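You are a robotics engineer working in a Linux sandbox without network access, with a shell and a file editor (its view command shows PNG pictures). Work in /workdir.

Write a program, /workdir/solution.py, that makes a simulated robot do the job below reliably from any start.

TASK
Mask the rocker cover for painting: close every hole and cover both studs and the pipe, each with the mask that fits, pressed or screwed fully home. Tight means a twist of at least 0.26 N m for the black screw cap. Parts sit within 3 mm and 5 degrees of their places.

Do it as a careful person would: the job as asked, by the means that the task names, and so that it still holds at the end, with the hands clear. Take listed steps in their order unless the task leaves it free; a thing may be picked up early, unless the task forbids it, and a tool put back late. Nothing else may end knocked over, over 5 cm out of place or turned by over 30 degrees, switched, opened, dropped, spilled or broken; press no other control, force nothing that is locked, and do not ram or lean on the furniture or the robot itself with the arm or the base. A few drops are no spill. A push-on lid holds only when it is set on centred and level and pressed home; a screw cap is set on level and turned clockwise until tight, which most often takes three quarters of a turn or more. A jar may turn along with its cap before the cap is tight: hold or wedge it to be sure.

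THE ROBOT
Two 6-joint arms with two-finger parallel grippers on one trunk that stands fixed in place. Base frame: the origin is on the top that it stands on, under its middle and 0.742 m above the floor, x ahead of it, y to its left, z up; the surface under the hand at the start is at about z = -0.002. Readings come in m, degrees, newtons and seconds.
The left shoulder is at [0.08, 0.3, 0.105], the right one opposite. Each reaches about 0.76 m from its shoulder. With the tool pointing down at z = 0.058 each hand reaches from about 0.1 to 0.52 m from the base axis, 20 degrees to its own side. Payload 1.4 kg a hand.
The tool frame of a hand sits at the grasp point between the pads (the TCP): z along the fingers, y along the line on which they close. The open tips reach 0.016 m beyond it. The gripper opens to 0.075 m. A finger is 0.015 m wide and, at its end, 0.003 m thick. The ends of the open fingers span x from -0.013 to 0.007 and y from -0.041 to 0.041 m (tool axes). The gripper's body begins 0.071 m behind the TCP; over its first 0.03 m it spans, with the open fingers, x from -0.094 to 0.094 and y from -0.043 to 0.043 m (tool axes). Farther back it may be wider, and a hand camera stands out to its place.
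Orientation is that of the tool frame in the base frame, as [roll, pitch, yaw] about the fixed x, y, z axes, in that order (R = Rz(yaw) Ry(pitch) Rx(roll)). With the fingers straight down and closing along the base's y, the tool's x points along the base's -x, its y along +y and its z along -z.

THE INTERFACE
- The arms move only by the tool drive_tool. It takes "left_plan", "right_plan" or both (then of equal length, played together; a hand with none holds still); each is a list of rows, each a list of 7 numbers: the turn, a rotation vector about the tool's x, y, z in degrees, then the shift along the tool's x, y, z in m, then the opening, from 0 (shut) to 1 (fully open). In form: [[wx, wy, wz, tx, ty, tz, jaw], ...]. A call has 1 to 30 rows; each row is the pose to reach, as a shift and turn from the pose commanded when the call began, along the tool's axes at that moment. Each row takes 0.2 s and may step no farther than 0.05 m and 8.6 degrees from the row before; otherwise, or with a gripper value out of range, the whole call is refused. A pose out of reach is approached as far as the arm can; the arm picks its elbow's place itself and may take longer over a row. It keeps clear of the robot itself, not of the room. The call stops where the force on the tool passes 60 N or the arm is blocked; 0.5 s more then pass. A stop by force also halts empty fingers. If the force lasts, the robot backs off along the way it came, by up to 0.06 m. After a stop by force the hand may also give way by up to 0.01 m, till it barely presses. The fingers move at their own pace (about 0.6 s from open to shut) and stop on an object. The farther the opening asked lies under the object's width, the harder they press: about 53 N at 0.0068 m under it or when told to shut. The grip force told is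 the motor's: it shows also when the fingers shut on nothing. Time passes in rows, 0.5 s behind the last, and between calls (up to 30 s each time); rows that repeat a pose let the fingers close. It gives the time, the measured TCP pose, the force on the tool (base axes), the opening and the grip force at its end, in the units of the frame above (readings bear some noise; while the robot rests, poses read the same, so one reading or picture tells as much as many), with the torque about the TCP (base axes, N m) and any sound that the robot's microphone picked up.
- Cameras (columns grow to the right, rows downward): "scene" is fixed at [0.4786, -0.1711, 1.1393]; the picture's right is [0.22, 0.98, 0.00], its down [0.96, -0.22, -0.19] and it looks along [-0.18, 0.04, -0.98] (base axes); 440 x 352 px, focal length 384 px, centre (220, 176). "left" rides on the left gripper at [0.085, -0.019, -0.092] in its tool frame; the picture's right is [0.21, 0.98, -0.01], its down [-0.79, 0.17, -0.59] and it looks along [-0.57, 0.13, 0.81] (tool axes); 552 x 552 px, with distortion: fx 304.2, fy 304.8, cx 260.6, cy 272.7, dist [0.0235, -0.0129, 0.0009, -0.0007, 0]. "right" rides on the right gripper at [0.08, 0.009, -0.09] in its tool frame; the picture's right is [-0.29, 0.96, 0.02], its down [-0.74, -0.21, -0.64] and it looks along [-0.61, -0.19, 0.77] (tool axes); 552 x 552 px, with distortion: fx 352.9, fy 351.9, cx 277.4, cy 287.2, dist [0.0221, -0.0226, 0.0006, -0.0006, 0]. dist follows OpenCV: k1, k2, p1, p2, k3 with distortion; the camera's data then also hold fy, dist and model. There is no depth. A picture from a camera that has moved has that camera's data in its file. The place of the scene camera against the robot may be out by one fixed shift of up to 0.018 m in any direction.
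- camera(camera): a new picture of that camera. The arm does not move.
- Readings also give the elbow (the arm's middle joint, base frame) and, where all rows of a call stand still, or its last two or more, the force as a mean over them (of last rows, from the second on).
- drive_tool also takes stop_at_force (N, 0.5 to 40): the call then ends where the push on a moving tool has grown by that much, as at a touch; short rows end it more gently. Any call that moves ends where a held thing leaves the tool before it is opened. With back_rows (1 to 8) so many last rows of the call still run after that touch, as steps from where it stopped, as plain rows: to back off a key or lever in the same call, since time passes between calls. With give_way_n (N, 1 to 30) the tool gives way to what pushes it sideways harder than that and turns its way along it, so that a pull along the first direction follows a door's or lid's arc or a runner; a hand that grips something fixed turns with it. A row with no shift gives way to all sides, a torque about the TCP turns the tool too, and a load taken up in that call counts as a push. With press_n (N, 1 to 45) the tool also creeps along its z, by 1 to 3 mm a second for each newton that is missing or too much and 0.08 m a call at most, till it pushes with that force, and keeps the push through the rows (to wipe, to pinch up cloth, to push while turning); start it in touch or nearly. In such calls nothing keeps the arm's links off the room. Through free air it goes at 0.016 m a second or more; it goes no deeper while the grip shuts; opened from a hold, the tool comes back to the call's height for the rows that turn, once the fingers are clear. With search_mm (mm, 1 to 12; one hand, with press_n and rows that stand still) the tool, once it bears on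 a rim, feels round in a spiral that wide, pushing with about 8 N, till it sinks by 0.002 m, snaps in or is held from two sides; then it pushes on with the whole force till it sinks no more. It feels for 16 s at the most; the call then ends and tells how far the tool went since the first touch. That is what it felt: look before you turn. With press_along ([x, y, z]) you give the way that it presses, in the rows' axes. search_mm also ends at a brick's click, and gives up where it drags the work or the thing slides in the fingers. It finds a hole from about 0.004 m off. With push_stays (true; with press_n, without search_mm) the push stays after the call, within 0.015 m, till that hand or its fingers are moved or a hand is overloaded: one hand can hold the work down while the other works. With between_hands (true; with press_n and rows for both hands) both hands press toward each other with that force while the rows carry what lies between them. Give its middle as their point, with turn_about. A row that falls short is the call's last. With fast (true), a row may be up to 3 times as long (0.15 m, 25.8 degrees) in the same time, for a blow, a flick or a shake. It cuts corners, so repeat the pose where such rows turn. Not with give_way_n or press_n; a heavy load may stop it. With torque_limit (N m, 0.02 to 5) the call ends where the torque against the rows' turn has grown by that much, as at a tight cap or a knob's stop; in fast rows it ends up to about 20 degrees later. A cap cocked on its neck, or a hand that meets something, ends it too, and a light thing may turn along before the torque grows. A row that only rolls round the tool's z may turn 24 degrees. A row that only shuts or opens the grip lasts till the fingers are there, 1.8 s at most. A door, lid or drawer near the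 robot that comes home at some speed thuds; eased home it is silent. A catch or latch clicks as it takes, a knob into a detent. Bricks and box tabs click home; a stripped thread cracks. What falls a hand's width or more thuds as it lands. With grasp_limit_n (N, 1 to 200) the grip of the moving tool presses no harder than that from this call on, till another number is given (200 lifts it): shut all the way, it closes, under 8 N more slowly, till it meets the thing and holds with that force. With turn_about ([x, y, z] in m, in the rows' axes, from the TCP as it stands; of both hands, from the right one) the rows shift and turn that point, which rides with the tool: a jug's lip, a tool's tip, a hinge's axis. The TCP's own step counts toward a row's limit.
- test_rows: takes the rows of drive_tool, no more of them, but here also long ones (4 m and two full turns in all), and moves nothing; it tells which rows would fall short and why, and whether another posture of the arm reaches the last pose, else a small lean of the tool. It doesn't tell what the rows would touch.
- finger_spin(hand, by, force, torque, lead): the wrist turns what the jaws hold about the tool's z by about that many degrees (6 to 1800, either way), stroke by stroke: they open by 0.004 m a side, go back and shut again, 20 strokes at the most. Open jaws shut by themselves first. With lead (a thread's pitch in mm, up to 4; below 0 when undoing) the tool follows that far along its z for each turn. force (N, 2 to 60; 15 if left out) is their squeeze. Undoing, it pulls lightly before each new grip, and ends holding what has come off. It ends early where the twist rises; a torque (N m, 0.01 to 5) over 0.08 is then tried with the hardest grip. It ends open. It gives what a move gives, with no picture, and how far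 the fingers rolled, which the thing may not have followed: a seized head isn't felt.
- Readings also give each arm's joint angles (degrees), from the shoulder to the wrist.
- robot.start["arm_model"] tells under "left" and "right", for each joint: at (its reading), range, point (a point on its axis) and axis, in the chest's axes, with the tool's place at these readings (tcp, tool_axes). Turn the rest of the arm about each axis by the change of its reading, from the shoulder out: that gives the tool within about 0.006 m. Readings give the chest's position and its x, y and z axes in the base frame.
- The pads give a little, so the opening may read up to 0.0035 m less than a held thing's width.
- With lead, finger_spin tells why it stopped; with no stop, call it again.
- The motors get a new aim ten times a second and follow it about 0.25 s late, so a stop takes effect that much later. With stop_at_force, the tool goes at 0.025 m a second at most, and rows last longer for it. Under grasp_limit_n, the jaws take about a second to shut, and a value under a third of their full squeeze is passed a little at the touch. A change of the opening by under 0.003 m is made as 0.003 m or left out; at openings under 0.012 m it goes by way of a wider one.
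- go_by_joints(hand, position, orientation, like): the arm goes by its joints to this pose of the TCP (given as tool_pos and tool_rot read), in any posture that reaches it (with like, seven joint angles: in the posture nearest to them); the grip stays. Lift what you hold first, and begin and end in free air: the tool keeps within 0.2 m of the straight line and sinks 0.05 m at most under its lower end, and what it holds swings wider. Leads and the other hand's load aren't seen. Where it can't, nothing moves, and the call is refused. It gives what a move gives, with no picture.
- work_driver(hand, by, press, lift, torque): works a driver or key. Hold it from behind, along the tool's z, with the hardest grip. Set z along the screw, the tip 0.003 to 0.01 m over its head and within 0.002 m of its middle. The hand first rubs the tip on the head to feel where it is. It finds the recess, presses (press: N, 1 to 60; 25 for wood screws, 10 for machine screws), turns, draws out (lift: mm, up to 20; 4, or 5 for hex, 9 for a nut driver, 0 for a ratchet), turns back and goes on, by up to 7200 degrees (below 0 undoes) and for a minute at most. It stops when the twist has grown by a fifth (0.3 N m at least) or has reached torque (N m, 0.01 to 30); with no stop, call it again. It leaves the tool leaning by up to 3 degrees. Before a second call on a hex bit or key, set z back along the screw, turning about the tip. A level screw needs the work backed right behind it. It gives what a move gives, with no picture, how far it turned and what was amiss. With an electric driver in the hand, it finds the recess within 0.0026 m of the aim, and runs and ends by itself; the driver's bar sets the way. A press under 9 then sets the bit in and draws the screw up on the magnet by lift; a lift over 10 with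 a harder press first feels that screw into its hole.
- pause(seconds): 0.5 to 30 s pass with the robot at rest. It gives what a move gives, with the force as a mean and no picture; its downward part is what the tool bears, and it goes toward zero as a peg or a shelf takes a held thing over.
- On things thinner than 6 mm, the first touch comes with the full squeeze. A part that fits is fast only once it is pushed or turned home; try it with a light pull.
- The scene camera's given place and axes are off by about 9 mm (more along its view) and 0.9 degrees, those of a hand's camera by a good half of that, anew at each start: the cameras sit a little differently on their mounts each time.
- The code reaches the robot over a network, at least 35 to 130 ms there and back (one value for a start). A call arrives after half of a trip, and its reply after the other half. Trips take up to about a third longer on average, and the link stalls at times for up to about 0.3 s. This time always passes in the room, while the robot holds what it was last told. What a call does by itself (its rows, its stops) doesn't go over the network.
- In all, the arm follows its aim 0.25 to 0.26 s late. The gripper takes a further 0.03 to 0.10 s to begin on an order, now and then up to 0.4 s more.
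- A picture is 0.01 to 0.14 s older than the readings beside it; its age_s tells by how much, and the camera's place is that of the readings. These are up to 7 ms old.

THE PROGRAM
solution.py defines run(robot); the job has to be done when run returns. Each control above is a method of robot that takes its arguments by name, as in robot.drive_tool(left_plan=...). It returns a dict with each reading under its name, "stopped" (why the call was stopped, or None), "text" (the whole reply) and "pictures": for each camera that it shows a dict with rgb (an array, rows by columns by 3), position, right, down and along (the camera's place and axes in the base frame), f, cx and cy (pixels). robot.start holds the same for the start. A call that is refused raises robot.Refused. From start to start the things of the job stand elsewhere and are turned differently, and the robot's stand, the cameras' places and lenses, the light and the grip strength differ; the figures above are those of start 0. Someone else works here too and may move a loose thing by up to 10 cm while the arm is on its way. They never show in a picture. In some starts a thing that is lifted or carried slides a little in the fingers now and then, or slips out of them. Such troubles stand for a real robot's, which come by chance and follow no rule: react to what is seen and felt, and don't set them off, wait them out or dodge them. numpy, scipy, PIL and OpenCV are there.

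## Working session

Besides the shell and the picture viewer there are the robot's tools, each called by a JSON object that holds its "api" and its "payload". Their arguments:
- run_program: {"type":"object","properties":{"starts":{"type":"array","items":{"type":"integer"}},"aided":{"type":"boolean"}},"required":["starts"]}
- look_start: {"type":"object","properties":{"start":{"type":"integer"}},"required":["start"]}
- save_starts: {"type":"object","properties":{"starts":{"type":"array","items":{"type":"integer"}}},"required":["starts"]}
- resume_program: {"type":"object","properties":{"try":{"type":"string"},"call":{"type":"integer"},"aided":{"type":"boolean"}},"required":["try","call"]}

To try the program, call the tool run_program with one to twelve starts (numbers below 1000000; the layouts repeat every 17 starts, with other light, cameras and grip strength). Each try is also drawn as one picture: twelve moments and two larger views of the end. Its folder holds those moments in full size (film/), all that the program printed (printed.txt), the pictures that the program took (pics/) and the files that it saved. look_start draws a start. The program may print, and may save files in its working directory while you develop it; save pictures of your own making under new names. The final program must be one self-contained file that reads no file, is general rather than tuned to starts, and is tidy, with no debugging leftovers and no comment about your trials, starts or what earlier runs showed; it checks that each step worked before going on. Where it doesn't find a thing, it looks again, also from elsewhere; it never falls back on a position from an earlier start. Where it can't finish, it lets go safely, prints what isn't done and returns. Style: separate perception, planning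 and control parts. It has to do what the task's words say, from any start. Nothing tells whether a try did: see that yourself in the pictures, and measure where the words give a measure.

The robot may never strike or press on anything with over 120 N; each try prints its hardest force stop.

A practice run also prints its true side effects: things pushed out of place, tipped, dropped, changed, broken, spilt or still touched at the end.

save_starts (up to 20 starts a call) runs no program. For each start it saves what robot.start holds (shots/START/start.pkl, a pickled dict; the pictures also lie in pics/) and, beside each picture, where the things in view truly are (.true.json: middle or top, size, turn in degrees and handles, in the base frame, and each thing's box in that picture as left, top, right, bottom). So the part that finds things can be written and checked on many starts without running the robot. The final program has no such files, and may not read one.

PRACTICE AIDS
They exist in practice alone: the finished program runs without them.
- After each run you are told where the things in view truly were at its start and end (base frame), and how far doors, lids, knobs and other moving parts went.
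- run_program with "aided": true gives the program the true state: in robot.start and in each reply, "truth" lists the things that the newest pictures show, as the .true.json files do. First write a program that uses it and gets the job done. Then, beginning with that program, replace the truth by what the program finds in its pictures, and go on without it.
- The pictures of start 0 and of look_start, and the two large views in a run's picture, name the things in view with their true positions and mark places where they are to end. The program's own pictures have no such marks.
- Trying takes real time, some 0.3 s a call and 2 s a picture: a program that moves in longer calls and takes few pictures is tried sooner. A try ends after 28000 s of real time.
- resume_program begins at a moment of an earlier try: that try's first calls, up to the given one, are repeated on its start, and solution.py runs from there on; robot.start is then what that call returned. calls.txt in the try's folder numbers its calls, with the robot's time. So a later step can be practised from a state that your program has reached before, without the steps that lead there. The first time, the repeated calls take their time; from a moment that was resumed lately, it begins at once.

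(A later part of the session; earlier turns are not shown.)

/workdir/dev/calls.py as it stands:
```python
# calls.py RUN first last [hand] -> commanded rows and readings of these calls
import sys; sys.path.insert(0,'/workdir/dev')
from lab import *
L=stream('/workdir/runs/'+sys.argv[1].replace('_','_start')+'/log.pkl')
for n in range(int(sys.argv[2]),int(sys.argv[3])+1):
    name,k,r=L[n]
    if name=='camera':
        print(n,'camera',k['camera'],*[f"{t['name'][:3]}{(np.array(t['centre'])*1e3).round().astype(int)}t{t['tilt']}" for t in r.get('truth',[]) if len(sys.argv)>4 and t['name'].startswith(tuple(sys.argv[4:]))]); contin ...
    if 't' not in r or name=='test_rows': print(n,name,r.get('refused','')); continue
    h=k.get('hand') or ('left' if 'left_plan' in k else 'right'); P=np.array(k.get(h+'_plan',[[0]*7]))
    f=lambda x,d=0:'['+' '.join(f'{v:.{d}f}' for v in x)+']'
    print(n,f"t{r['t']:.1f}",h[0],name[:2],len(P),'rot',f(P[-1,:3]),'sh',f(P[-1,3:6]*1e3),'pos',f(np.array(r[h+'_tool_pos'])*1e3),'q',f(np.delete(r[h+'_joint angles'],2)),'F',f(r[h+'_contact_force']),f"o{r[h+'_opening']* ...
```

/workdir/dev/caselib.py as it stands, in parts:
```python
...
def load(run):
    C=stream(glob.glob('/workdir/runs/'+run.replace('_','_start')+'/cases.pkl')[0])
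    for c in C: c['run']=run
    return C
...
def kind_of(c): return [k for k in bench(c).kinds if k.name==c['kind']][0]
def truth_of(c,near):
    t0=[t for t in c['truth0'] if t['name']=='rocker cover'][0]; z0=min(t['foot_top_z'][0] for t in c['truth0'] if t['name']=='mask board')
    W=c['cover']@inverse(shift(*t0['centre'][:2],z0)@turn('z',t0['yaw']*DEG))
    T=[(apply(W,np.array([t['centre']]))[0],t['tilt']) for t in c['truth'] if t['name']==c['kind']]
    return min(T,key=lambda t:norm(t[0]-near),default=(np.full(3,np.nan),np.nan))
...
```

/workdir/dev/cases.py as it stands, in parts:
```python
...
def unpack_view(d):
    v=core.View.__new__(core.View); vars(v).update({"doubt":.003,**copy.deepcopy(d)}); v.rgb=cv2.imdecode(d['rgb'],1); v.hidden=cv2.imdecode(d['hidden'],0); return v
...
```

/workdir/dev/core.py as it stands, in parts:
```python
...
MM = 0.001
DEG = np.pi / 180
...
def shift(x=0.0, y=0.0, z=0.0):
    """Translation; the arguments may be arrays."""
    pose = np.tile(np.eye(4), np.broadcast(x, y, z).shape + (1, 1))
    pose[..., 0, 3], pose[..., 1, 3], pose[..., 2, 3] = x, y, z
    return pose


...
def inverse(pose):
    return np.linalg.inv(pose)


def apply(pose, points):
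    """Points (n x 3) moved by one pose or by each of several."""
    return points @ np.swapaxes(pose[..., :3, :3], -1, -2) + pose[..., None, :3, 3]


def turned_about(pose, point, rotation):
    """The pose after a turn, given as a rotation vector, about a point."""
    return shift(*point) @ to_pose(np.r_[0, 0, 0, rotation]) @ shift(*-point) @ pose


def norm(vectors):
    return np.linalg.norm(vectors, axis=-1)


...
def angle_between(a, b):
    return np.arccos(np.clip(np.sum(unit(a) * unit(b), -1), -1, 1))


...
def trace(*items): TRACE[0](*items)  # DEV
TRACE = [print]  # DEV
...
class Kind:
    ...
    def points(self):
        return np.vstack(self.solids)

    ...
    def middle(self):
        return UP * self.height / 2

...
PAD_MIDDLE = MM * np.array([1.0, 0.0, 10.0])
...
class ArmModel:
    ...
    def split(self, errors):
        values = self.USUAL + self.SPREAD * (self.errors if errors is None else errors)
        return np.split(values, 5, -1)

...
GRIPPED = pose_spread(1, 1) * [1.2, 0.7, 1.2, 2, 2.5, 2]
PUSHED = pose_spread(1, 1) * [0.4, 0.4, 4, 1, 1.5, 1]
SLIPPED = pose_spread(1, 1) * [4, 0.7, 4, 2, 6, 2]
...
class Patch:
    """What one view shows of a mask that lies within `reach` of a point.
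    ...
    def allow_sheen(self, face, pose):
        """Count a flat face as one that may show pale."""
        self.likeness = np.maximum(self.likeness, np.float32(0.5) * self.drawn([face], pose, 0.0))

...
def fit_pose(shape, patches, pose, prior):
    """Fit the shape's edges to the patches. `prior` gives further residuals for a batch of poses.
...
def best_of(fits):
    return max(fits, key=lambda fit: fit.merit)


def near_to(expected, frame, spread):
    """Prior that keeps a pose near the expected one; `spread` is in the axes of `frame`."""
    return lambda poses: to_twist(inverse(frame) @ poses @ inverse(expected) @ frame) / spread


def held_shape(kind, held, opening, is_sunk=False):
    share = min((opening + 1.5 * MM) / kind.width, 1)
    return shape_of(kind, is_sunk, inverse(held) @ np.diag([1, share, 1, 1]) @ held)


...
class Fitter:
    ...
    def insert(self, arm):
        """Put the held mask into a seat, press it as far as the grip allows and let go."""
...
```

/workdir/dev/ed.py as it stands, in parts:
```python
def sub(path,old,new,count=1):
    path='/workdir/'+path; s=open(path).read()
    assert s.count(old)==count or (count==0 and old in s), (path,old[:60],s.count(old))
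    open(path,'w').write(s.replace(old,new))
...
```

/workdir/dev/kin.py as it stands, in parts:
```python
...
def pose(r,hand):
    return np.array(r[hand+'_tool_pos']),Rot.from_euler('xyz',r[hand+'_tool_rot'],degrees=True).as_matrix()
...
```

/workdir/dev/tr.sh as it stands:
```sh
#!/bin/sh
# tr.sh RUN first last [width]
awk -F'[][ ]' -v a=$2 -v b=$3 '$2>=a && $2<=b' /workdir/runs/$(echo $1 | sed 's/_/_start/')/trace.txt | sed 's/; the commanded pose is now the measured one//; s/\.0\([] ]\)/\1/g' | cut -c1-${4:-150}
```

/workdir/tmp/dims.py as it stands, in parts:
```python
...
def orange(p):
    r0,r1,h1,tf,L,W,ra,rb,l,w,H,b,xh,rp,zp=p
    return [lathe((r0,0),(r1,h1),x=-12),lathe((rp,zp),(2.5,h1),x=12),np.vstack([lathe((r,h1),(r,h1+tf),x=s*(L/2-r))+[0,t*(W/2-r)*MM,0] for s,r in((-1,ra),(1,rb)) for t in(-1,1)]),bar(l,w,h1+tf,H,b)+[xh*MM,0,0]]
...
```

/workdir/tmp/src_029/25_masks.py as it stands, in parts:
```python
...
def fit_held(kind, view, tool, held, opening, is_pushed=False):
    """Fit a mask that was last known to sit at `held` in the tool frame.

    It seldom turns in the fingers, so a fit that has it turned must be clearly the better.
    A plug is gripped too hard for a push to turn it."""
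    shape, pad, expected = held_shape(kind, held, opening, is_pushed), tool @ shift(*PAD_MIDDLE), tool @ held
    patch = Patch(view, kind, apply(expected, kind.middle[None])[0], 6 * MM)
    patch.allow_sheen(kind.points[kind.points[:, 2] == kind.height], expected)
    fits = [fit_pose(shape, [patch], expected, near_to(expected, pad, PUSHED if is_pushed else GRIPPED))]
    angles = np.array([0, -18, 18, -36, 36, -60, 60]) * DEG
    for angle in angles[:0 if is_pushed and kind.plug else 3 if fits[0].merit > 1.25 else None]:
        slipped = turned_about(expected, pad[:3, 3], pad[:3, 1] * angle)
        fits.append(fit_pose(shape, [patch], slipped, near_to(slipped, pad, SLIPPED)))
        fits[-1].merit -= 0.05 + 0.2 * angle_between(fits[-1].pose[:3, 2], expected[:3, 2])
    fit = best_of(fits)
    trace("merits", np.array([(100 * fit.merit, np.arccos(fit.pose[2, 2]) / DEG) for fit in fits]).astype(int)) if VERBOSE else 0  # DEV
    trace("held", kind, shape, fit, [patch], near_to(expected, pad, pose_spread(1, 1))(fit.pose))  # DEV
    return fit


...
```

```bash
cd /workdir && sh dev/tr.sh 033_147 415 475 130 | cut -c1-110; cat dev/fit.py dev/refit.py; sed -n 225,362p src/25_masks.py
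```

```text
[415 t515] seated #41 blue tilt 1 ov 0.99/1.40 [-0.1 -0.1 -0.7]
[415 t515] next orange sensor mask [482.8 38.1 12] 0.0147 1
[418 t519] examine #42 orange [479.7 35.4 12.7] tilt 20 ov 0.96/1.52 0
[418 t519] plan right 1.25 0 25.3 10 [40 47 62 42 10 36]
[424 t529] examine #43 orange [481.3 35.1 10.4] tilt 21 ov 0.96/1.47 0
[432 t542] grip [0.3 -0.5 0.9] 11.3 9.9 51.2
[434 t544] held #44 orange tilt 34 ov 0.96/1.20 [-1.2 -1.1 3.8 0.3 -13.7 -1.3]
[437 t549] held #45 orange tilt 2 ov 0.97/1.23 [0.1 0.2 0.2 0.6 0.8 0.7]
[447 t559] held #46 orange tilt 4 ov 0.93/1.11 [0 0.1 -2.6 -1.1 2 -0.1]
[447 t559] entry [0 0] [-1.3 -1.4 -2] 6.3 true 0.062 16
[449 t561] held #47 orange tilt 6 ov 0.95/1.18 [0.1 -0.1 -0.4 -0.6 1.5 -0.1]
[455 t568] held #48 orange tilt 2 ov 0.95/1.18 [0.1 -0 -0.3 -0.4 0.5 -0.1]
[455 t568] entry [0 0] [-1.8 -0.6 -1.1] 4.6 true 0.062 14
[457 t570] held #49 orange tilt 3 ov 0.96/1.20 [0.1 -0 -0.3 -0.4 0.3 0]
[462 t576] held #50 orange tilt 2 ov 0.96/1.20 [0.2 0 -0.1 -0 0.3 0.1]
[462 t576] entry [1 0] [0.1 -1.5 -0.7] 4.2 true 0.061 14
[464 t577] held #51 orange tilt 2 ov 0.96/1.22 [0.3 -0 -0.4 -0.2 0.2 -0]
[473 t587] held #52 orange tilt 1 ov 0.96/1.21 [0.1 0 -0.3 -0.1 0.1 -0.1]
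[473 t587] entry [-1 0] [-2 -0.8 -0.4] 5.4 true 0.061 13
[475 t589] held #53 orange tilt 1 ov 0.96/1.22 [0.2 0 -0.4 -0.1 -0.3 -0]
# fit.py SIZE COLS RUN n[:view] ... [RUN n ...] -> tmp/a.png with these fits
import sys,pickle,cv2; sys.path.insert(0,'/workdir/dev')
from mont import montage
ims=[]
for a in sys.argv[3:]:
    if '_' in a: F=pickle.load(open('/workdir/runs/'+a.replace('_','_start')+'/fits.pkl','rb')); continue
    a=a.split(':'); V=F[int(a[0])]; ims+=[cv2.imdecode(v,1) for v in ([V[int(a[1])]] if len(a)>1 else V)]
montage(ims,int(sys.argv[2]),'/workdir/tmp/a.png',int(sys.argv[1]))
# refit.py RUN TAG[,TAG] [n ...] [-v] : fits again offline, prints errors against the truth; pictures of the listed ones
import sys; sys.path.insert(0,'/workdir/dev')
from caselib import *
args=[a for a in sys.argv[1:] if a[0]!='-']; only=list(map(int,args[2:])); last={}; ims=[]; E={}
if '-v' in sys.argv: VERBOSE.append(1)
def tr(tag,*a):
    if isinstance(a[0],Kind): last['a']=a
    else: print('   ',tag,*[x.ravel() if isinstance(x,np.ndarray) else x for x in a])
TRACE[0]=tr; t0=time.time()
for run in args[0].split(','):
  C=load(run); m=None
  for i,c in enumerate(C):
    needed=c['tag']=='examine' and i+1<len(C) and C[i+1]['n'] in only and C[i+1]['tag']=='examine' and C[i+1]['args'][3]
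    if c['tag'] not in args[1] or (only and c['n'] not in only and not needed): continue
    v=cases.unpack_view(c['view']); k=kind_of(c); a=c['args']; last.clear()
    if c['tag']=='held':
        pushed=len(a)>3 and (a[3] is True or np.ndim(a[3]) and a[3][2]>3*MM); held=a[1]
        fit_held(k,v,a[0],held,a[2],bool(pushed))
    elif c['tag']=='seated': fit_seated(k,v,*a)
    else:
        B=bench(c); m=Mask(k,a[0],a[1],a[2],0,patches=m.patches if m and a[3] else []); B.masks=[m]; B.refit(m,v)
    if not last: print(c['n'],'nothing'); continue
    k,shape,f,P=last['a'][:4]; p=apply(f.pose,k.middle[None])[0]; t,tilt=truth_of(c,p); mine=np.arccos(f.pose[2,2])/DEG; e=(p-t)/MM
    E.setdefault((c['tag'],k.name),[]).append([*e,mine-tilt,f.overlap,f.merit])
    if only or abs(mine-tilt)>6 or f.overlap<.8 or abs(e[2])>4: print(run,c['n'],c['tag'],k.name.split()[0],f'tilt {mine:.0f}/{tilt} ov {f.overlap:.2f}/{f.merit:.2f}',e.round(1))
    if c['n'] in only: ims.append(overlay(v,shape,f.pose,220,f"{c['n']} {f.overlap:.2f}/{f.merit:.2f}",zoom=.6,patch=P[-1] if '-p' in sys.argv else None))
if not only:
    for k,e in E.items(): print(*k,len(e),'median',np.nanmedian(e,0).round(2),'mad',(1.5*np.nanmedian(abs(e-np.nanmedian(e,0)),0))[:4].round(1))
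print('cpu',round(time.time()-t0))
if ims: ims+=[ims[0]*0]*(-len(ims)%6 if len(ims)>6 else 0); cv2.imwrite('/workdir/tmp/a.png',np.vstack([np.hstack(ims[i:i+6]) for i in range(0,len(ims),6)]))
    centre = shift(*np.vstack(shape.solids).mean(0))
    offsets, stride = np.zeros((len(patches), 3)), pose_spread(4, 15)
    for reach in (12, 10, 8, 6, 4, 3, 3, 3):
        pairs = []
        for patch, offset in zip(patches, offsets):
            points, pixels, normals, is_outer = shape.edges(patch.view, pose)
            if len(points) < 5:
                return Fit(pose, 0.0, 0.0)
            pairs.append((points, normals, is_outer, *patch.crossings(pixels + offset[:2], normals, is_outer, reach)))

        def moved(batch):
            return pose @ centre @ to_pose(batch[..., :6] * stride) @ inverse(centre)

        def residuals(batch):
            poses, shifted = moved(batch), offsets + batch[:, 6:].reshape(len(batch), -1, 3)
            parts = [batch[:, :6], prior(poses)]
            for n, (patch, (points, normals, is_outer, edges, sureness)) in enumerate(zip(patches, pairs)):
                misses = ((patch.view.project(apply(poses, points)) + shifted[:, n, None, :2] - edges) * normals).sum(2)
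                misses += shifted[:, n, 2:] * is_outer
                parts.append(misses * sureness / EDGE_NOISE / np.sqrt(1 + (3 * misses[0] / reach) ** 2))
                parts.append(shifted[:, n] * patch.pixel_size / [patch.slack, patch.slack, EDGE_BIAS])
            return np.hstack(parts)

        step = minimise(residuals, np.zeros(6 + offsets.size), 2)
        pose, offsets = moved(step), offsets + step[6:].reshape(-1, 3)
    overlap, support = np.mean([patch.agreement(shape, pose, offset[:2]) for patch, offset in zip(patches, offsets)], 0)
    return Fit(pose, overlap, overlap + EDGE_WEIGHT * support)


def attitudes(is_round):
    step = 8 if is_round else 15
    tilts = [(azimuth, tilt) for tilt in np.linspace(0, np.pi, 1 + 180 // step)
             for azimuth in np.linspace(0, 2 * np.pi, 1 + int(359 / step * np.sin(tilt)), endpoint=False)]
    azimuth, tilt = np.transpose(tilts)[..., None]
    spins = np.arange(0, 360, 360 if is_round else 20) * DEG
    return (turn("z", azimuth) @ turn("y", tilt) @ turn("z", spins - azimuth)).reshape(-1, 4, 4)


def likely_poses(shape, is_round, turns, patches, floor, count):
    """Unlike poses on a floor, among these turns, in which the shape's outline suits the patches best."""
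    ring, misfit = circle(1, 16), np.zeros(len(turns))
    heights = floor - (turns[:, 2, :3] @ np.vstack(shape.solids).T).min(1)
    for patch in patches:
        contour = np.vstack(cv2.findContours(patch.blob.astype(np.uint8), cv2.RETR_EXTERNAL, cv2.CHAIN_APPROX_NONE)[0])
        rays = patch.view.rays(contour[:, 0].astype(float))
        sight = unit(rays.mean(0))
        axes = np.linalg.svd(sight[None])[2][1:]
        distance = (floor + 12 * MM - patch.view.eye[2]) / min(sight[2], -0.1)
        seen = (rays @ axes.T @ ring.T * distance + patch.pixel_size / 2).astype(np.float32)
        directions = (ring @ axes @ turns[:, :3, :3]).astype(np.float32)
        extents = np.array([(directions @ solid.T.astype(np.float32)).max(2) for solid in shape.solids])
        offsets = (seen.max(0) - extents.max(0)) @ ring * 2 / len(ring)
        extents += offsets @ ring.T
        gaps = (seen[::1 + len(seen) // 40] - extents[:, :, None]).max(3).min(0)
        misfit += np.minimum(np.abs(gaps), 2.5 * MM).mean(1) + np.abs(seen.max(0) - extents.max(0)).mean(1)
    lines = sight * distance + offsets @ axes
    poses = shift(*(patch.view.eye + lines * ((heights - patch.view.eye[2]) / lines[:, 2])[:, None]).T) @ turns
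    chosen = [poses[np.argmin(misfit - turns[:, 2, 2])]]
    for _ in range(count - 1):
        alike = angle_between(turns[:, :3, 2], chosen[-1][:3, 2]) < 20 * DEG
        misfit[alike & (is_round | (angle_between(turns[:, :3, 0], chosen[-1][:3, 0]) < 45 * DEG))] = np.inf
        chosen.append(poses[misfit.argmin()])
    return chosen


def shape_of(kind, is_sunk=False, squash=np.eye(4)):
    """A mask's shape: a plug may be sunk in a hole, and a cap is hollow and may be squashed."""
    if kind.plug:
        return Shape(kind.head, kind.plug) if is_sunk else Shape(kind.solids)
    bore = np.c_[circle(BORE * kind.width / 2, 24), np.zeros(24)]
    return Shape([apply(squash, solid) for solid in kind.head], lines=[apply(squash, bore)])


def end_merit(kind, patch, pose):
    """Whether the end of a cap that faces the camera is hollow or flat as it should be."""
    facing = unit(patch.view.eye - (pose @ shift(*kind.middle))[:3, 3]) @ pose[:3, 2]
    if kind.plug or abs(facing) < 0.3:
        return 0.0
    rings = [np.c_[circle(share * kind.width, 16), np.full(16, kind.height * (facing > 0))] for share in (0.1, 0.38)]
    inner, outer = np.median(sample(patch.colours, patch.view.project(apply(pose, np.array(rings)))).max(2), 1)
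    return -np.sign(facing) * np.clip(0.95 - inner / outer, -0.03, 0.2)


def fit_resting(kind, patches, guesses, floor, is_sunk=False):
    """Fit a mask that rests on a surface at this height, or with its head on the rim of a hole in it."""
    shape, patch = shape_of(kind, is_sunk), patches[-1]
    points = np.vstack(shape.solids)
    centre = shift(z=(points[:, 2].min() + kind.height) / 2)

    def fit_from(pose):
        fit = fit_pose(shape, patches, pose, lambda poses: (apply(poses, points)[..., 2:].min(1) - floor) / (2.5 * MM))
        fit.merit += sum(end_merit(kind, each, fit.pose) for each in patches) + 0.02 * (fit.pose[2, 2] > 0.8)
        fit.merit -= is_sunk * (0.05 + (fit.pose[2, 2] < 0.6))
        return fit

    turns = attitudes(kind.is_round)
    turns = turns[turns[:, 2, 2] > 0.6] if is_sunk else turns
    guesses = [pose for pose in guesses if abs(apply(pose, points)[:, 2].min() - floor) < 5 * MM]
    guesses += likely_poses(shape, kind.is_round, turns, patches, floor, 4 if is_sunk else 6)
    fits = [fit_from(pose) for pose in guesses]
    for flip, is_mirrored in () if is_sunk else ((0, True), (np.pi, False), (np.pi, True)):
        pose = best_of(fits).pose @ centre @ turn("x", flip)
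        if is_mirrored:
            sight = unit(pose[:3, 3] - patch.view.eye)
            pose[:3, :3] = (np.eye(3) - 2 * np.outer(sight, sight)) @ pose[:3, :3] * [1, -1, 1]
        fits.append(fit_from(pose @ inverse(centre)))
    if kind.is_keyed:
        fits.append(fit_from(best_of(fits).pose @ turn("z", np.pi)))
    trace("merits", np.array([(100 * fit.merit, np.arccos(fit.pose[2, 2]) / DEG) for fit in fits]).astype(int)) if VERBOSE else 0  # DEV
    return best_of(fits)


def resting_fits(kind, patches, guesses, floor):
    """A fit for each way to rest at this floor: on it, upright in a hole, or leaning deep in a wide hole."""
    fits = [fit_resting(kind, patches, guesses, floor)]
    if kind.plug and floor > 15 * MM:
        fits.append(fit_resting(kind, patches, guesses, floor, True))
        if kind.width < 2 * BOARD_HOLES[0, 3]:
            fits.append(fit_resting(kind, patches, guesses, floor - 12 * MM, True))
            for fit, should_lean in zip(fits, (False, False, True)):
                fit.merit -= 0.15 * ((14 * DEG < fit.tilt < 55 * DEG) != should_lean)
    return fits


def best_of(fits):
    return max(fits, key=lambda fit: fit.merit)


def near_to(expected, frame, spread):
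    """Prior that keeps a pose near the expected one; `spread` is in the axes of `frame`."""
    return lambda poses: to_twist(inverse(frame) @ poses @ inverse(expected) @ frame) / spread


def held_shape(kind, held, opening, is_sunk=False):
    share = min((opening + 1.5 * MM) / kind.width, 1)
    return shape_of(kind, is_sunk, inverse(held) @ np.diag([1, share, 1, 1]) @ held)
```

```bash
cd /workdir && python dev/refit.py 033_147 examine,held 42 43 44 45 46 47 49 51 -v; sed -n 195,224p src/25_masks.py; grep -n "^GRIPPED\|^PUSHED\|^SLIPPED" src/*.py
```

```text
    merits [ 59  30  53  62  51  61  66  34  68 149  60  44  65 114  74  31  98  99]
    merits [141  20 138  18 117 165 104  89 106  99 107  86 107  95 117 165 111  87 138  18]
033_147 42 examine orange tilt 20/19 ov 0.96/1.52 [ 0.9  1.1 -1.3]
    merits [ 60  38  64  53  68 129  64 144  64 131  63 138  65 133  42  56  60  40]
    merits [137  20 121 160 137  18 114 160 118 160 114  33  85  87 115 160  92  82 137  18]
033_147 43 examine orange tilt 21/19 ov 0.96/1.47 [ 2.5  0.7 -3.6]
    merits [119  25 119  27 116  33 119  11 119  33 119  11 102  50  59  43]
033_147 44 held orange tilt 34/18 ov 0.96/1.20 [ 9.8  0.4 -4. ]
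    merits [123   2 118   2 120   2 116   3 119   2 105  20  48  48  22  57]
033_147 45 held orange tilt 2/16 ov 0.97/1.23 [ 0.6  5.  -8.1]
    merits [110   3]
033_147 46 held orange tilt 4/16 ov 0.93/1.11 [-0.5  4.9 -5.9]
    merits [118   6 112   6 117   4 111  18 112   3 112  22  85  28  53  58]
033_147 47 held orange tilt 6/17 ov 0.95/1.18 [-0.6  3.6 -4.5]
    merits [120   2 113   2 118   1 111  17 112   3 112  19  92  26  53  59]
033_147 49 held orange tilt 3/14 ov 0.96/1.20 [-0.5  3.1 -4. ]
    merits [122   1 111   2 118   1 111  17 119   2 112  19  96  25  54  55]
033_147 51 held orange tilt 2/14 ov 0.96/1.22 [-0.5  3.6 -3.5]
cpu 5
        """How well the shape at this pose overlaps with what is seen, and how well its edges show."""
        drawn = self.drawn(shape.solids, pose, offset)
        touched = np.isin(self.parts, np.unique(self.parts[drawn])) & self.blob
        missed = touched & ~drawn & ~self.drawn(shape.unsure, pose, offset)
        likeness = self.likeness[drawn]
        overlap = min(np.sum(likeness > 0.3), 2.5 * np.sum(likeness > 0.6)) / max(np.sum(drawn | missed), 1)
        _, pixels, normals, _ = shape.edges(self.view, pose)
        if not len(pixels):
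            return 0.0, 0.0
        steps, change, _ = self.profiles(pixels + offset, normals, 3)
        peak = change[:, np.abs(steps) <= 1].max(1)
        support = (peak - change.min(1)) / (change.max(1) + 0.25) - 0.35
        return overlap, np.sum(support * self.view.shows(pixels + offset)) * EDGE_STEP / np.sqrt(self.blob.sum() + 100)


@dataclass
class Fit:
    pose: np.ndarray
    overlap: float
    merit: float

    @property
    def tilt(self):
        return angle_between(self.pose[:3, 2], UP)


def fit_pose(shape, patches, pose, prior):
    """Fit the shape's edges to the patches. `prior` gives further residuals for a batch of poses.

    Each view may be out sideways by its slack, and its outline may lie a little in or out."""
src/25_masks.py:11:GRIPPED = pose_spread(1, 1) * [1.2, 0.7, 1.2, 2, 2.5, 2]
src/25_masks.py:12:PUSHED = pose_spread(1, 1) * [0.4, 0.4, 4, 1, 1.5, 1]
src/25_masks.py:13:SLIPPED = pose_spread(1, 1) * [4, 0.7, 4, 2, 6, 2]
```

View /workdir/tmp/a.png

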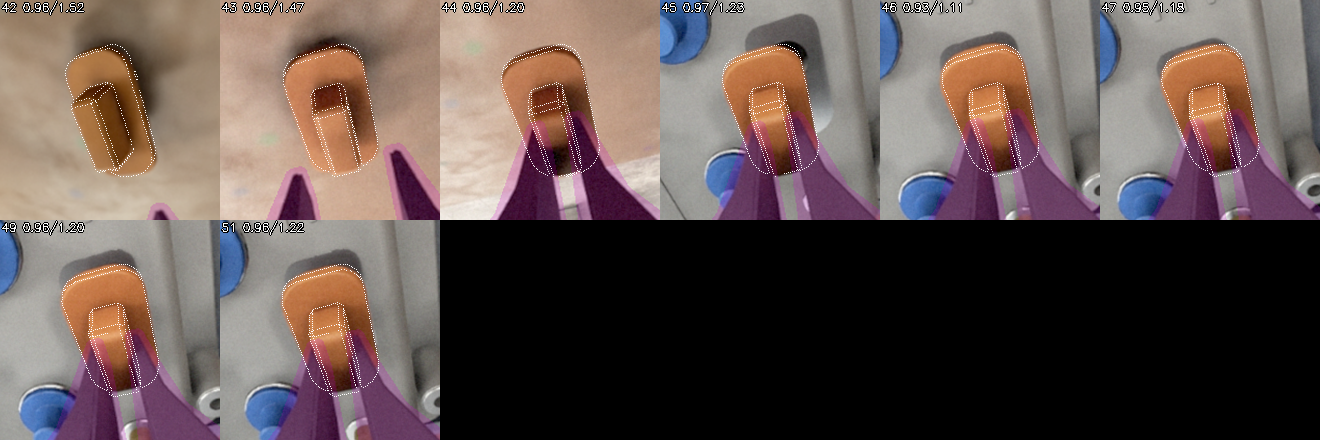

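```bash
cd /workdir && cat > tmp/q.py <<'EOF'
import glob,re,collections
import numpy as np
S=collections.defaultdict(list)
for f in sorted(glob.glob('runs/02[4-9]_*/trace.txt')+glob.glob('runs/03*/trace.txt')):
    L=open(f).read().split('\n'); cur=None
    for i,l in enumerate(L):
        if '] next ' in l: kind=l.split()[3]; cur=dict(f=f[5:-10].replace('start',''),n=0,tilt=None,first=None,pitch=None,ho=0,nf=0); S[kind].append(cur)
        if cur is None: continue
        if '] plan ' in l: cur['pitch']=l.split()[7]
        if '] handover' in l: cur['ho']+=1
        if '] held ' in l and cur['first'] is None: cur['first']=float(l.split('[')[-1].split()[4])
        if 'does not find' in l: cur['nf']+=1
        if '] entry ' in l:
            cur['n']+=1
            if cur['tilt'] is None: cur['tilt']=l.split()[-1]
for k,R in S.items():
    R=[r for r in R if r['n']]; print(k,len(R),np.bincount([min(r['n'],15) for r in R])[1:], [(r['f'],r['n'],r['nf']) for r in R if r['nf']])
print(' '.join(f"{r['pitch']}:{r['first']:.0f}/t{r['tilt']}/n{r['n']}" for r in sorted(S['orange'],key=lambda r:r['first'] or 0) if r['n'] and not r['ho']))
EOF
python tmp/q.py
```

```text
black 52 [ 0 47  0  1  0  0  0  0  0  3  0  0  0  0  1] []
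blue 209 [198   6   0   2   1   1   0   0   0   0   0   0   0   0   1] [('024_1', 16, 1)]
orange 52 [39  6  3  3  0  0  0  0  0  0  0  0  0  0  1] [('033_147', 42, 3)]
red 54 [44  7  2  1] []
green 111 [84 17  6  0  1  0  1  1  0  0  0  1] []
yellow 201 [154  36   4   4   0   2   0   0   0   0   1] []
10:-14/t16/n42 10:-8/t8/n4 0:-7/t5/n2 20:-6/t5/n4 20:-4/t2/n1 10:-3/t3/n2 30:-2/t2/n1 0:-2/t2/n1 0:-1/t2/n2 20:-1/t2/n1 50:-1/t3/n1 0:-0/t1/n1 20:-0/t1/n1 -10:-0/t4/n1 -10:-0/t3/n1 20:-0/t1/n1 0:-0/t2/n2 0:0/t2/n1 20:1/t1/n3 20:1/t3/n1 10:1/t3/n1 40:1/t4/n1 10:1/t1/n1 20:1/t3/n1 0:1/t1/n1 30:1/t2/n1 30:1/t3/n1 20:1/t3/n1 -10:1/t5/n1 10:1/t3/n1 10:1/t2/n1 0:1/t2/n1 20:1/t2/n4 20:1/t3/n1 10:2/t2/n1 20:2/t2/n2 10:2/t2/n1 10:2/t2/n3 10:2/t1/n3 -10:2/t2/n1 20:2/t3/n1 10:2/t2/n1 20:3/t2/n2 -10:3/t5/n1 40:10/t3/n1
```

```bash
cd /workdir && cat dev/caselib.py; cat > tmp/q.py <<'EOF'
import sys,glob; sys.path.insert(0,'/workdir/dev')
from caselib import *
import core
TRACE[0]=lambda *a:0
out=[]
for d in sorted(glob.glob('runs/02[6-8]_*')+glob.glob('runs/03[0-3]_*')):
    run=d[5:].replace('start','')
    try: C=load(run)
    except Exception as e: continue
    ch=[]
    for i,c in enumerate(C):
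        k=kind_of(c)
        if c['tag']=='held' and k.is_keyed and (ch or C[i-1]['tag']=='examine'):
            if ch and c['n']!=ch[-1]['n']+1: break
            ch.append(c)
    if ch: out.append((run,ch[:6]))
pickle.dump(out,open('tmp/orange.pkl','wb')); print(len(out))
EOF
python tmp/q.py
```

```text
import sys; sys.path.insert(0,'/workdir/dev')
from lab import *
import core,cases,glob
def load(run):
    C=stream(glob.glob('/workdir/runs/'+run.replace('_','_start')+'/cases.pkl')[0])
    for c in C: c['run']=run
    return C
_B={}
def bench(c):
    k=(c['run'])
    if k not in _B: _B[k]=Bench(c['cover'],c['scale'],list(ARM_ROOTS.values()))
    B=_B[k]; B.boards=c['boards']; B.stand=c['stand']; return B
def kind_of(c): return [k for k in bench(c).kinds if k.name==c['kind']][0]
def truth_of(c,near):
    t0=[t for t in c['truth0'] if t['name']=='rocker cover'][0]; z0=min(t['foot_top_z'][0] for t in c['truth0'] if t['name']=='mask board')
    W=c['cover']@inverse(shift(*t0['centre'][:2],z0)@turn('z',t0['yaw']*DEG))
    T=[(apply(W,np.array([t['centre']]))[0],t['tilt']) for t in c['truth'] if t['name']==c['kind']]
    return min(T,key=lambda t:norm(t[0]-near),default=(np.full(3,np.nan),np.nan))
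def point_of(c):
    k=kind_of(c); a=c['args']
    return apply(a[0]@a[1],k.middle[None])[0] if c['tag']=='held' else apply(a[0],k.middle[None])[0] if c['tag']=='seated' else a[0]
def crop(im,v,p,size=170,r=.03):
    c=v.project(p[None])[0]; z=size/2/(r/norm(p-v.eye)*v.focal[0]); return cv2.warpAffine(im,np.c_[np.eye(2)*z,size/2-z*c],(size,size),flags=cv2.INTER_CUBIC)
44
```

```bash
cd /workdir && cat > tmp/q.py <<'EOF'
import sys,glob; sys.path.insert(0,'/workdir/dev')
from caselib import *
import core
TRACE[0]=lambda *a:0
D=pickle.load(open('tmp/orange.pkl','rb'))
def fh(kind, view, tool, held, opening, is_pushed,g,s,p0,p1):
    shape, pad, expected = held_shape(kind, held, opening, is_pushed), tool @ shift(*PAD_MIDDLE), tool @ held
    patch = Patch(view, kind, apply(expected, kind.middle[None])[0], 6 * MM)
    patch.allow_sheen(kind.points[kind.points[:, 2] == kind.height], expected)
    G=np.array([1,1,1,1,g,1]); S=np.array([1,1,1,1,s,1])
    fits = [fit_pose(shape, [patch], expected, near_to(expected, pad, G*(PUSHED if is_pushed else GRIPPED)))]
    angles = np.array([0, -18, 18, -36, 36, -60, 60]) * DEG
    for angle in angles[:0 if is_pushed and kind.plug else 3]:
        slipped = turned_about(expected, pad[:3, 3], pad[:3, 1] * angle)
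        fits.append(fit_pose(shape, [patch], slipped, near_to(slipped, pad, S*SLIPPED)))
        fits[-1].merit -= p0 + p1 * angle_between(fits[-1].pose[:3, 2], expected[:3, 2])
    return best_of(fits)
for par in eval(sys.argv[1]):
    E=[];P=[]
    for run,ch in D:
        held=ch[0]['args'][1]; e=[]
        for c in ch[:2]:
            v=cases.unpack_view(c['view']); k=kind_of(c); a=c['args']; pushed=len(a)>3 and (a[3] is True or np.ndim(a[3]) and a[3][2]>3*MM)
            f=fh(k,v,a[0],held,a[2],bool(pushed),*par); held=inverse(a[0])@f.pose
            p=apply(f.pose,k.middle[None])[0]; t,tilt=truth_of(c,p); e.append(np.arccos(f.pose[2,2])/DEG-tilt)
        E.append(e[0]); P.append(norm((p-t)[:2])/MM)
    E=np.array(E); print(par,'rms',np.sqrt(np.nanmean(E**2)).round(1),np.sort(E).round().astype(int),'pos',np.sort(P).round(1)[-12:],np.nanmedian(P).round(2))
EOF
(python tmp/q.py "[(1,1,.05,.2),(.1,.05,.05,5)]" > tmp/o1 2>&1 & python tmp/q.py "[(.4,.25,.05,.5),(.25,.15,.03,.6)]" > tmp/o2 2>&1; wait; cat tmp/o1 tmp/o2)
```

```text
(1, 1, 0.05, 0.2) rms 2.0 [-3 -3 -2 -2 -2 -2 -1 -1 -1 -1 -1 -1 -1  0  0  0  0  0  0  0  0  0  0  1  1  1  1  1  1  1  1  1  1  1  1  1  1  1  1  2  2  5  6  7] pos [2.2 2.8 2.9 2.9 3.1 3.2 3.3 3.3 3.3 3.5 5.1 8.2] 1.2
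(0.1, 0.05, 0.05, 5) rms 1.5 [-8 -2 -1 -1 -1 -1 -1 -1 -1 -1 -1 -1 -1 -1 -1 -1 -1 -1 -1 -1  0  0  0  0  0  0  0  0  0  0  0  0  0  0  0  1  1  1  1  1  1  1  1  2] pos [1.8 2.  2.2 2.2 2.6 2.9 3.2 3.4 3.5 3.5 3.6 4.5] 1.24
(0.4, 0.25, 0.05, 0.5) rms 1.0 [-2 -2 -2 -2 -1 -1 -1 -1 -1 -1 -1 -1 -1 -1 -1 -1 -1 -1 -1  0  0  0  0  0  0  0  0  0  0  0  0  0  0  0  1  1  1  1  1  1  1  1  2  3] pos [2.2 2.3 2.5 2.9 2.9 2.9 3.2 3.4 3.8 3.9 4.4 7.1] 1.32
(0.25, 0.15, 0.03, 0.6) rms 0.9 [-2 -2 -1 -1 -1 -1 -1 -1 -1 -1 -1 -1 -1 -1 -1 -1 -1 -1 -1  0  0  0  0  0  0  0  0  0  0  0  0  0  0  0  0  0  1  1  1  1  1  1  1  3] pos [2.  2.2 2.3 2.3 2.9 3.  3.2 3.4 3.4 3.6 4.2 7.2] 1.28
```

```bash
cd /workdir && cat > tmp/e.py <<'EOF'
import sys; sys.path.insert(0,'/workdir/dev')
from ed import *
sub('src/25_masks.py','''    It seldom turns in the fingers, so a fit that has it turned must be clearly the better.
    A plug is gripped too hard for a push to turn it."""''','''    It seldom turns in the fingers, so a fit that has it turned must be clearly the better; all the more
    for the keyed mask, whose outline hardly tells its pitch. A plug is gripped too hard for a push to turn it."""''')
sub('src/25_masks.py','''    fits = [fit_pose(shape, [patch], expected, near_to(expected, pad, PUSHED if is_pushed else GRIPPED))]
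''','''    leeway, turn_cost = ([1, 1, 1, 1, 0.25, 1], 0.5) if kind.is_keyed else (1, 0.2)
    fits = [fit_pose(shape, [patch], expected, near_to(expected, pad, (PUSHED if is_pushed else GRIPPED) * leeway))]
''')
sub('src/25_masks.py','near_to(slipped, pad, SLIPPED)','near_to(slipped, pad, SLIPPED * leeway)')
sub('src/25_masks.py','0.05 + 0.2 * angle_between(fits[-1]','0.05 + turn_cost * angle_between(fits[-1]')
EOF
python tmp/e.py && sh dev/build.sh && python dev/refit.py 033_147 held 44 | head -3; sh dev/tr.sh 033_157 770 860 130 | cut -c1-120;  sh dev/tr.sh 033_156 625 690 130 | cut -c1-120
```

```text
033_147 44 held orange tilt 21/18 ov 0.91/1.19 [ 5.   0.1 -2.9]
cpu 1
[770 t1043] seated #103 yellow tilt 1 ov 0.97/1.29 [-0 -0.2 0.2]
[770 t1043] next yellow bung [114.9 -63.4 12] 0.322 1
[773 t1046] examine #104 yellow [111.1 -69.1 8.6] tilt 82 ov 0.93/1.40 0
[773 t1046] plan right 5.43 0 25.3 -40 [98 -27 157 18 26 43]
[777 t1054] examine #105 yellow [111.5 -68.9 9.7] tilt 82 ov 0.92/1.28 0
[791 t1073] grip [-4.1 4.4 1.2] 11.3 9.9 58.1
[793 t1075] held #106 yellow tilt 98 ov 0.94/1.06 [2.1 -0 4.8 -0.1 -14.4 -0.1]
[797 t1083] handover [255.5 -77.5 90.3] [40 -33 146 24 -17 31] [-46 6 108 41 26 -72] 70
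[798 t1083] held #107 yellow tilt 59 ov 0.78/0.72 [2.4 -1.7 -5 4.6 35 2.3]
[799 t1083] offered #108 yellow tilt 59 ov 0.30/0.32 [-0.2 -4.8 1]
[799 t1083] SETBACK yellow bung it is not offered as planned ['advance', 'hand_over']
[801 t1085] held #109 yellow tilt 59 ov 0.79/0.89 [0 -0.4 -0.1 0.8 -0.3 0.1]
[806 t1095] held #110 yellow tilt 36 ov 0.95/0.89 [-2.6 0.4 -0.1 -0.4 -35.7 -0]
[806 t1095] SETBACK yellow bung it can't be brought over a seat ['advance', 'insert', 'bring_over']
[807 t1095] held #111 yellow tilt 35 ov 0.96/1.10 [-0.3 0.5 0.1 -0.3 0.9 -0.1]
[811 t1104] handover [341.5 53.5 101.6] [67 4 125 1 26 -33] [-21 4 103 64 24 -93] 60
[812 t1104] held #112 yellow tilt 95 ov 0.97/1.06 [-0.2 0.5 0.3 -0.4 1.3 -0.3]
[813 t1104] offered #113 yellow tilt 94 ov 0.87/1.23 [-2.3 2.7 0]
[818 t1113] grip [-0.6 0 1.3] 7.04 6.1 57.9
[822 t1118] held #114 yellow tilt 94 ov 0.97/1.23 [-0.1 -0 0.4 0.9 0.1 -1.7]
[829 t1133] handover [398.1 65.2 107] [-12 30 87 70 45 -54] [35 0 139 -28 -23 52] -10
[830 t1133] held #115 yellow tilt 78 ov 0.94/1.18 [-0.3 0 0.1 -0.2 -0.4 0.3]
[831 t1133] offered #116 yellow tilt 79 ov 0.91/1.13 [-0 0.2 -1.2]
[839 t1145] grip [-0.1 -0.2 0.9] 11.3 10.2 58.2
[850 t1168] set down yellow bung [215.4 -45.8 14.3]
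[853 t1172] next yellow bung [215.4 -45.8 14.3] 0 2
[856 t1174] examine #117 yellow [213.5 -42.9 16.2] tilt 2 ov 0.94/1.39 0
[856 t1174] plan right -0.586 0 25.3 10 [61 9 115 46 -1 14]
[859 t1179] examine #118 yellow [213.5 -43.2 14.9] tilt 1 ov 0.95/1.41 0
[629 t796] seated #77 green tilt 0 ov 0.93/1.32 [-0 0.2 0.1]
[629 t796] next green stud cap [416.7 -217.9 33.7] 0.167 1
[632 t800] examine #78 green [414 -219.9 32.9] tilt 1 ov 0.92/1.47 21.7
[632 t800] plan right 0.00895 0 26.8 20 [14 15 107 38 -4 -15]
[635 t803] examine #79 green [413.7 -220.2 33] tilt 1 ov 0.92/1.48 21.7
[643 t815] stopped stopped in row 4 (right hand): the held thing left the tool []
[645 t818] grip [-0.4 0.6 -0.3] 12.8 9 22
[647 t820] held #80 green tilt 1 ov 0.00/-0.45 [-0.2 0.1 -0.1 0 -0 -0]
[650 t822] SETBACK green stud cap it has slipped out of the fingers ['advance', 'see_held']
[650 t822] next green stud cap [415.4 -218.6 33.7] 0 1
[653 t825] examine #81 green [413.6 -220.8 32.8] tilt 1 ov 0.92/1.48 21.7
[653 t825] plan right 0.00891 0 26.8 20 [15 15 107 37 0 -3]
[656 t828] examine #82 green [413.7 -220.4 32.3] tilt 1 ov 0.91/1.50 21.7
[660 t834] stopped stopped in row 4 (right hand): the held thing left the tool []
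[662 t837] grip [-0.7 0.1 -0.1] 12.8 8.7 13.3
[664 t839] held #83 green tilt 1 ov 0.00/-0.42 [-0.3 -0 -0.3 -0 -0.1 0]
[667 t841] SETBACK green stud cap it has slipped out of the fingers ['advance', 'see_held']
[667 t841] next green stud cap [421 -232 33.7] 0 1
[670 t843] examine #84 green [422.2 -234.2 32] tilt 60 ov 0.94/1.26 21.7
[670 t843] plan right 1.11 0 26.8 -10 [27 8 124 17 42 40]
[673 t847] examine #85 green [425 -234.6 28] tilt 87 ov 0.92/1.52 21.7
[673 t847] plan right 5.55 1 26.8 90 [22 26 93 63 3 -103]
[677 t855] examine #86 green [423.7 -233.8 28.3] tilt 88 ov 0.93/1.57 21.7
[684 t866] stopped stopped in row 3 (right hand): the held thing left the tool []
[686 t868] grip [0.9 0.1 -1.3] 12.8 9.9 5.9
[688 t870] held #87 green tilt 88 ov 0.94/1.21 [-0.1 -0 0.1 0 -0.2 0.2]
```

```bash
cd /workdir && python dev/calls.py 033_156 634 668 green | cut -c1-170; sh dev/tr.sh 033_156 590 629 130 | cut -c1-120 | head -12
```

```text
634 t802.9 r dr 8 rot [4 1 -28] sh [22 39 8] pos [406 -212 70] q [14 11 105 45 86 -15] F [2 1 0] o54.9  
635 camera right gre[ 415 -204   25]t0 gre[423 179  59]t0
636 t805.1 r dr 5 rot [-0 1 -0] sh [5 2 25] pos [411 -210 56] q [14 12 106 42 86 -15] F [0 0 -0] o27.0  
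637 t806.1 r dr 2 rot [-2 1 0] sh [6 6 -1] pos [410 -209 56] q [14 12 106 42 86 -15] F [0 -0 1] o27.0  
638 t807.7 r dr 5 rot [0 -1 -0] sh [-7 -1 20] pos [416 -207 38] q [14 15 107 38 86 -16] F [-1 -0 2] o27.0  
639 t809.3 r dr 5 rot [-0 -0 1] sh [-0 1 0] pos [416 -207 38] q [15 15 107 38 86 -16] F [0 0 1] o27.0  
640 t810.9 r dr 5 rot [1 0 0] sh [1 -4 -0] pos [415 -206 37] q [15 15 108 38 86 -16] F [0 1 0] o27.0  
641 t811.9 r dr 2 rot [-2 -0 -0] sh [-1 4 0] pos [415 -205 37] q [15 15 108 38 86 -16] F [-0 0 1] o27.0  
642 t813.8 r dr 5 rot [0 0 0] sh [0 -0 0] pos [415 -205 37] q [15 15 108 38 86 -16] F [-1 -0 -0] o13.0  
643 t815.3 r dr 5 rot [0 0 0] sh [0 -0 0] pos [415 -206 37] q [15 15 108 38 86 -16] F [0 -0 0] o10.9  stopped in row 4 (right hand): the held thing left the tool;
644 t816.1 l go 1 rot [0 0 0] sh [0 0 0] pos [417 181 130] q [18 24 73 73 90 2] F [0 -0 -0] o49.9  stopped (right hand): the held thing left the tool; the comm
645 t817.5 r go 1 rot [0 0 0] sh [0 0 0] pos [416 -206 37] q [15 15 108 38 86 -16] F [0 -0 0] o9.0  
646 t819.9 r dr 6 rot [0 -1 -0] sh [-18 -5 -49] pos [415 -208 80] q [14 13 100 47 86 -16] F [-0 -0 -1] o10.2  
647 camera right gre[ 414 -204   25]t0 gre[423 179  59]t0
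648 t822.1 r dr 5 rot [-0 -0 -0] sh [-0 0 -0] pos [415 -208 80] q [14 13 100 48 86 -16] F [-2 1 -1] o27.0  
649 camera right gre[ 414 -204   25]t0 gre[423 179  59]t0
650 camera scene gre[ 414 -204   25]t0 gre[423 179  59]t0
651 test_rows 
652 t824.6 r dr 6 rot [-0 -5 -9] sh [-27 -1 -9] pos [430 -203 95] q [15 12 98 47 85 -22] F [0 1 -1] o75.0  
653 camera right gre[ 414 -204   25]t0 gre[423 179  59]t0
654 test_rows 
655 t827.5 r dr 7 rot [5 6 20] sh [44 13 16] pos [404 -210 69] q [15 11 105 44 90 -4] F [3 -0 1] o54.9  
656 camera right gre[ 414 -204   25]t0 gre[423 179  59]t0
657 t829.7 r dr 5 rot [0 2 0] sh [5 2 26] pos [409 -208 54] q [15 13 106 42 90 -4] F [1 1 0] o27.0  
658 t831.3 r dr 5 rot [-0 0 0] sh [0 1 18] pos [414 -205 37] q [16 15 107 38 90 -4] F [0 -1 0] o27.0  
659 t833.1 r dr 5 rot [-0 0 -0] sh [0 -0 0] pos [414 -205 36] q [16 15 108 38 90 -4] F [0 -0 1] o13.0  
660 t834.2 r dr 5 rot [-0 0 -0] sh [0 -0 0] pos [415 -205 35] q [16 15 108 38 90 -4] F [1 0 1] o9.9  stopped in row 4 (right hand): the held thing left the tool;
661 t835.6 l go 1 rot [0 0 0] sh [0 0 0] pos [417 181 130] q [18 24 73 73 90 2] F [-1 -1 0] o49.9  
662 t836.9 r go 1 rot [0 0 0] sh [0 0 0] pos [415 -206 36] q [15 15 108 38 90 -4] F [1 -0 -0] o8.7  
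663 t838.7 r dr 6 rot [0 -1 -0] sh [-20 -5 -51] pos [415 -208 82] q [15 13 100 47 90 -4] F [-1 1 -0] o9.9  
664 camera right gre[ 425 -218   20]t89 gre[423 179  59]t0
665 t840.9 r dr 5 rot [-0 -0 -0] sh [0 0 0] pos [414 -208 82] q [15 13 100 48 90 -4] F [-2 1 -2] o26.7  
666 camera right gre[ 425 -217   21]t89 gre[423 179  59]t0
667 camera scene gre[ 425 -217   21]t89 gre[423 179  59]t0
668 test_rows 
[594 t754] stopped stopped in row 4 (left hand): the held thing left the tool []
[596 t756] grip [0.8 -0.1 -2.4] 12.8 10.2 7
[598 t758] held #71 green tilt 1 ov 0.99/1.14 [0.1 -0 0.1 0.7 1.1 -0.2]
[601 t761] held #72 green tilt 0 ov 0.93/1.10 [-0.1 0 0.1 -0 -0.1 -0.1]
[607 t769] held #73 green tilt 2 ov 0.95/1.15 [-0 0.1 0.1 -0.1 -0.2 0]
[607 t769] entry [0 0] [-0.2 0.5 -9.5] 0.6 true 0.067 2
[608] press 4/1.07 4/1.28
[611 t775] held #74 green tilt 6 ov 0.93/1.02 [2.8 0.1 -2 -0.4 5.4 0.1]
[615 t780] seated #75 green tilt 0 ov 0.92/1.26 [0.1 0.1 1.4]
[618 t782] seated #76 green tilt 1 ov 0.91/1.26 [0.2 0 1.6]
[623] press 13/1.47 20/0.58 27/-2.1/snap
[629 t796] seated #77 green tilt 0 ov 0.93/1.32 [-0 0.2 0.1]
```

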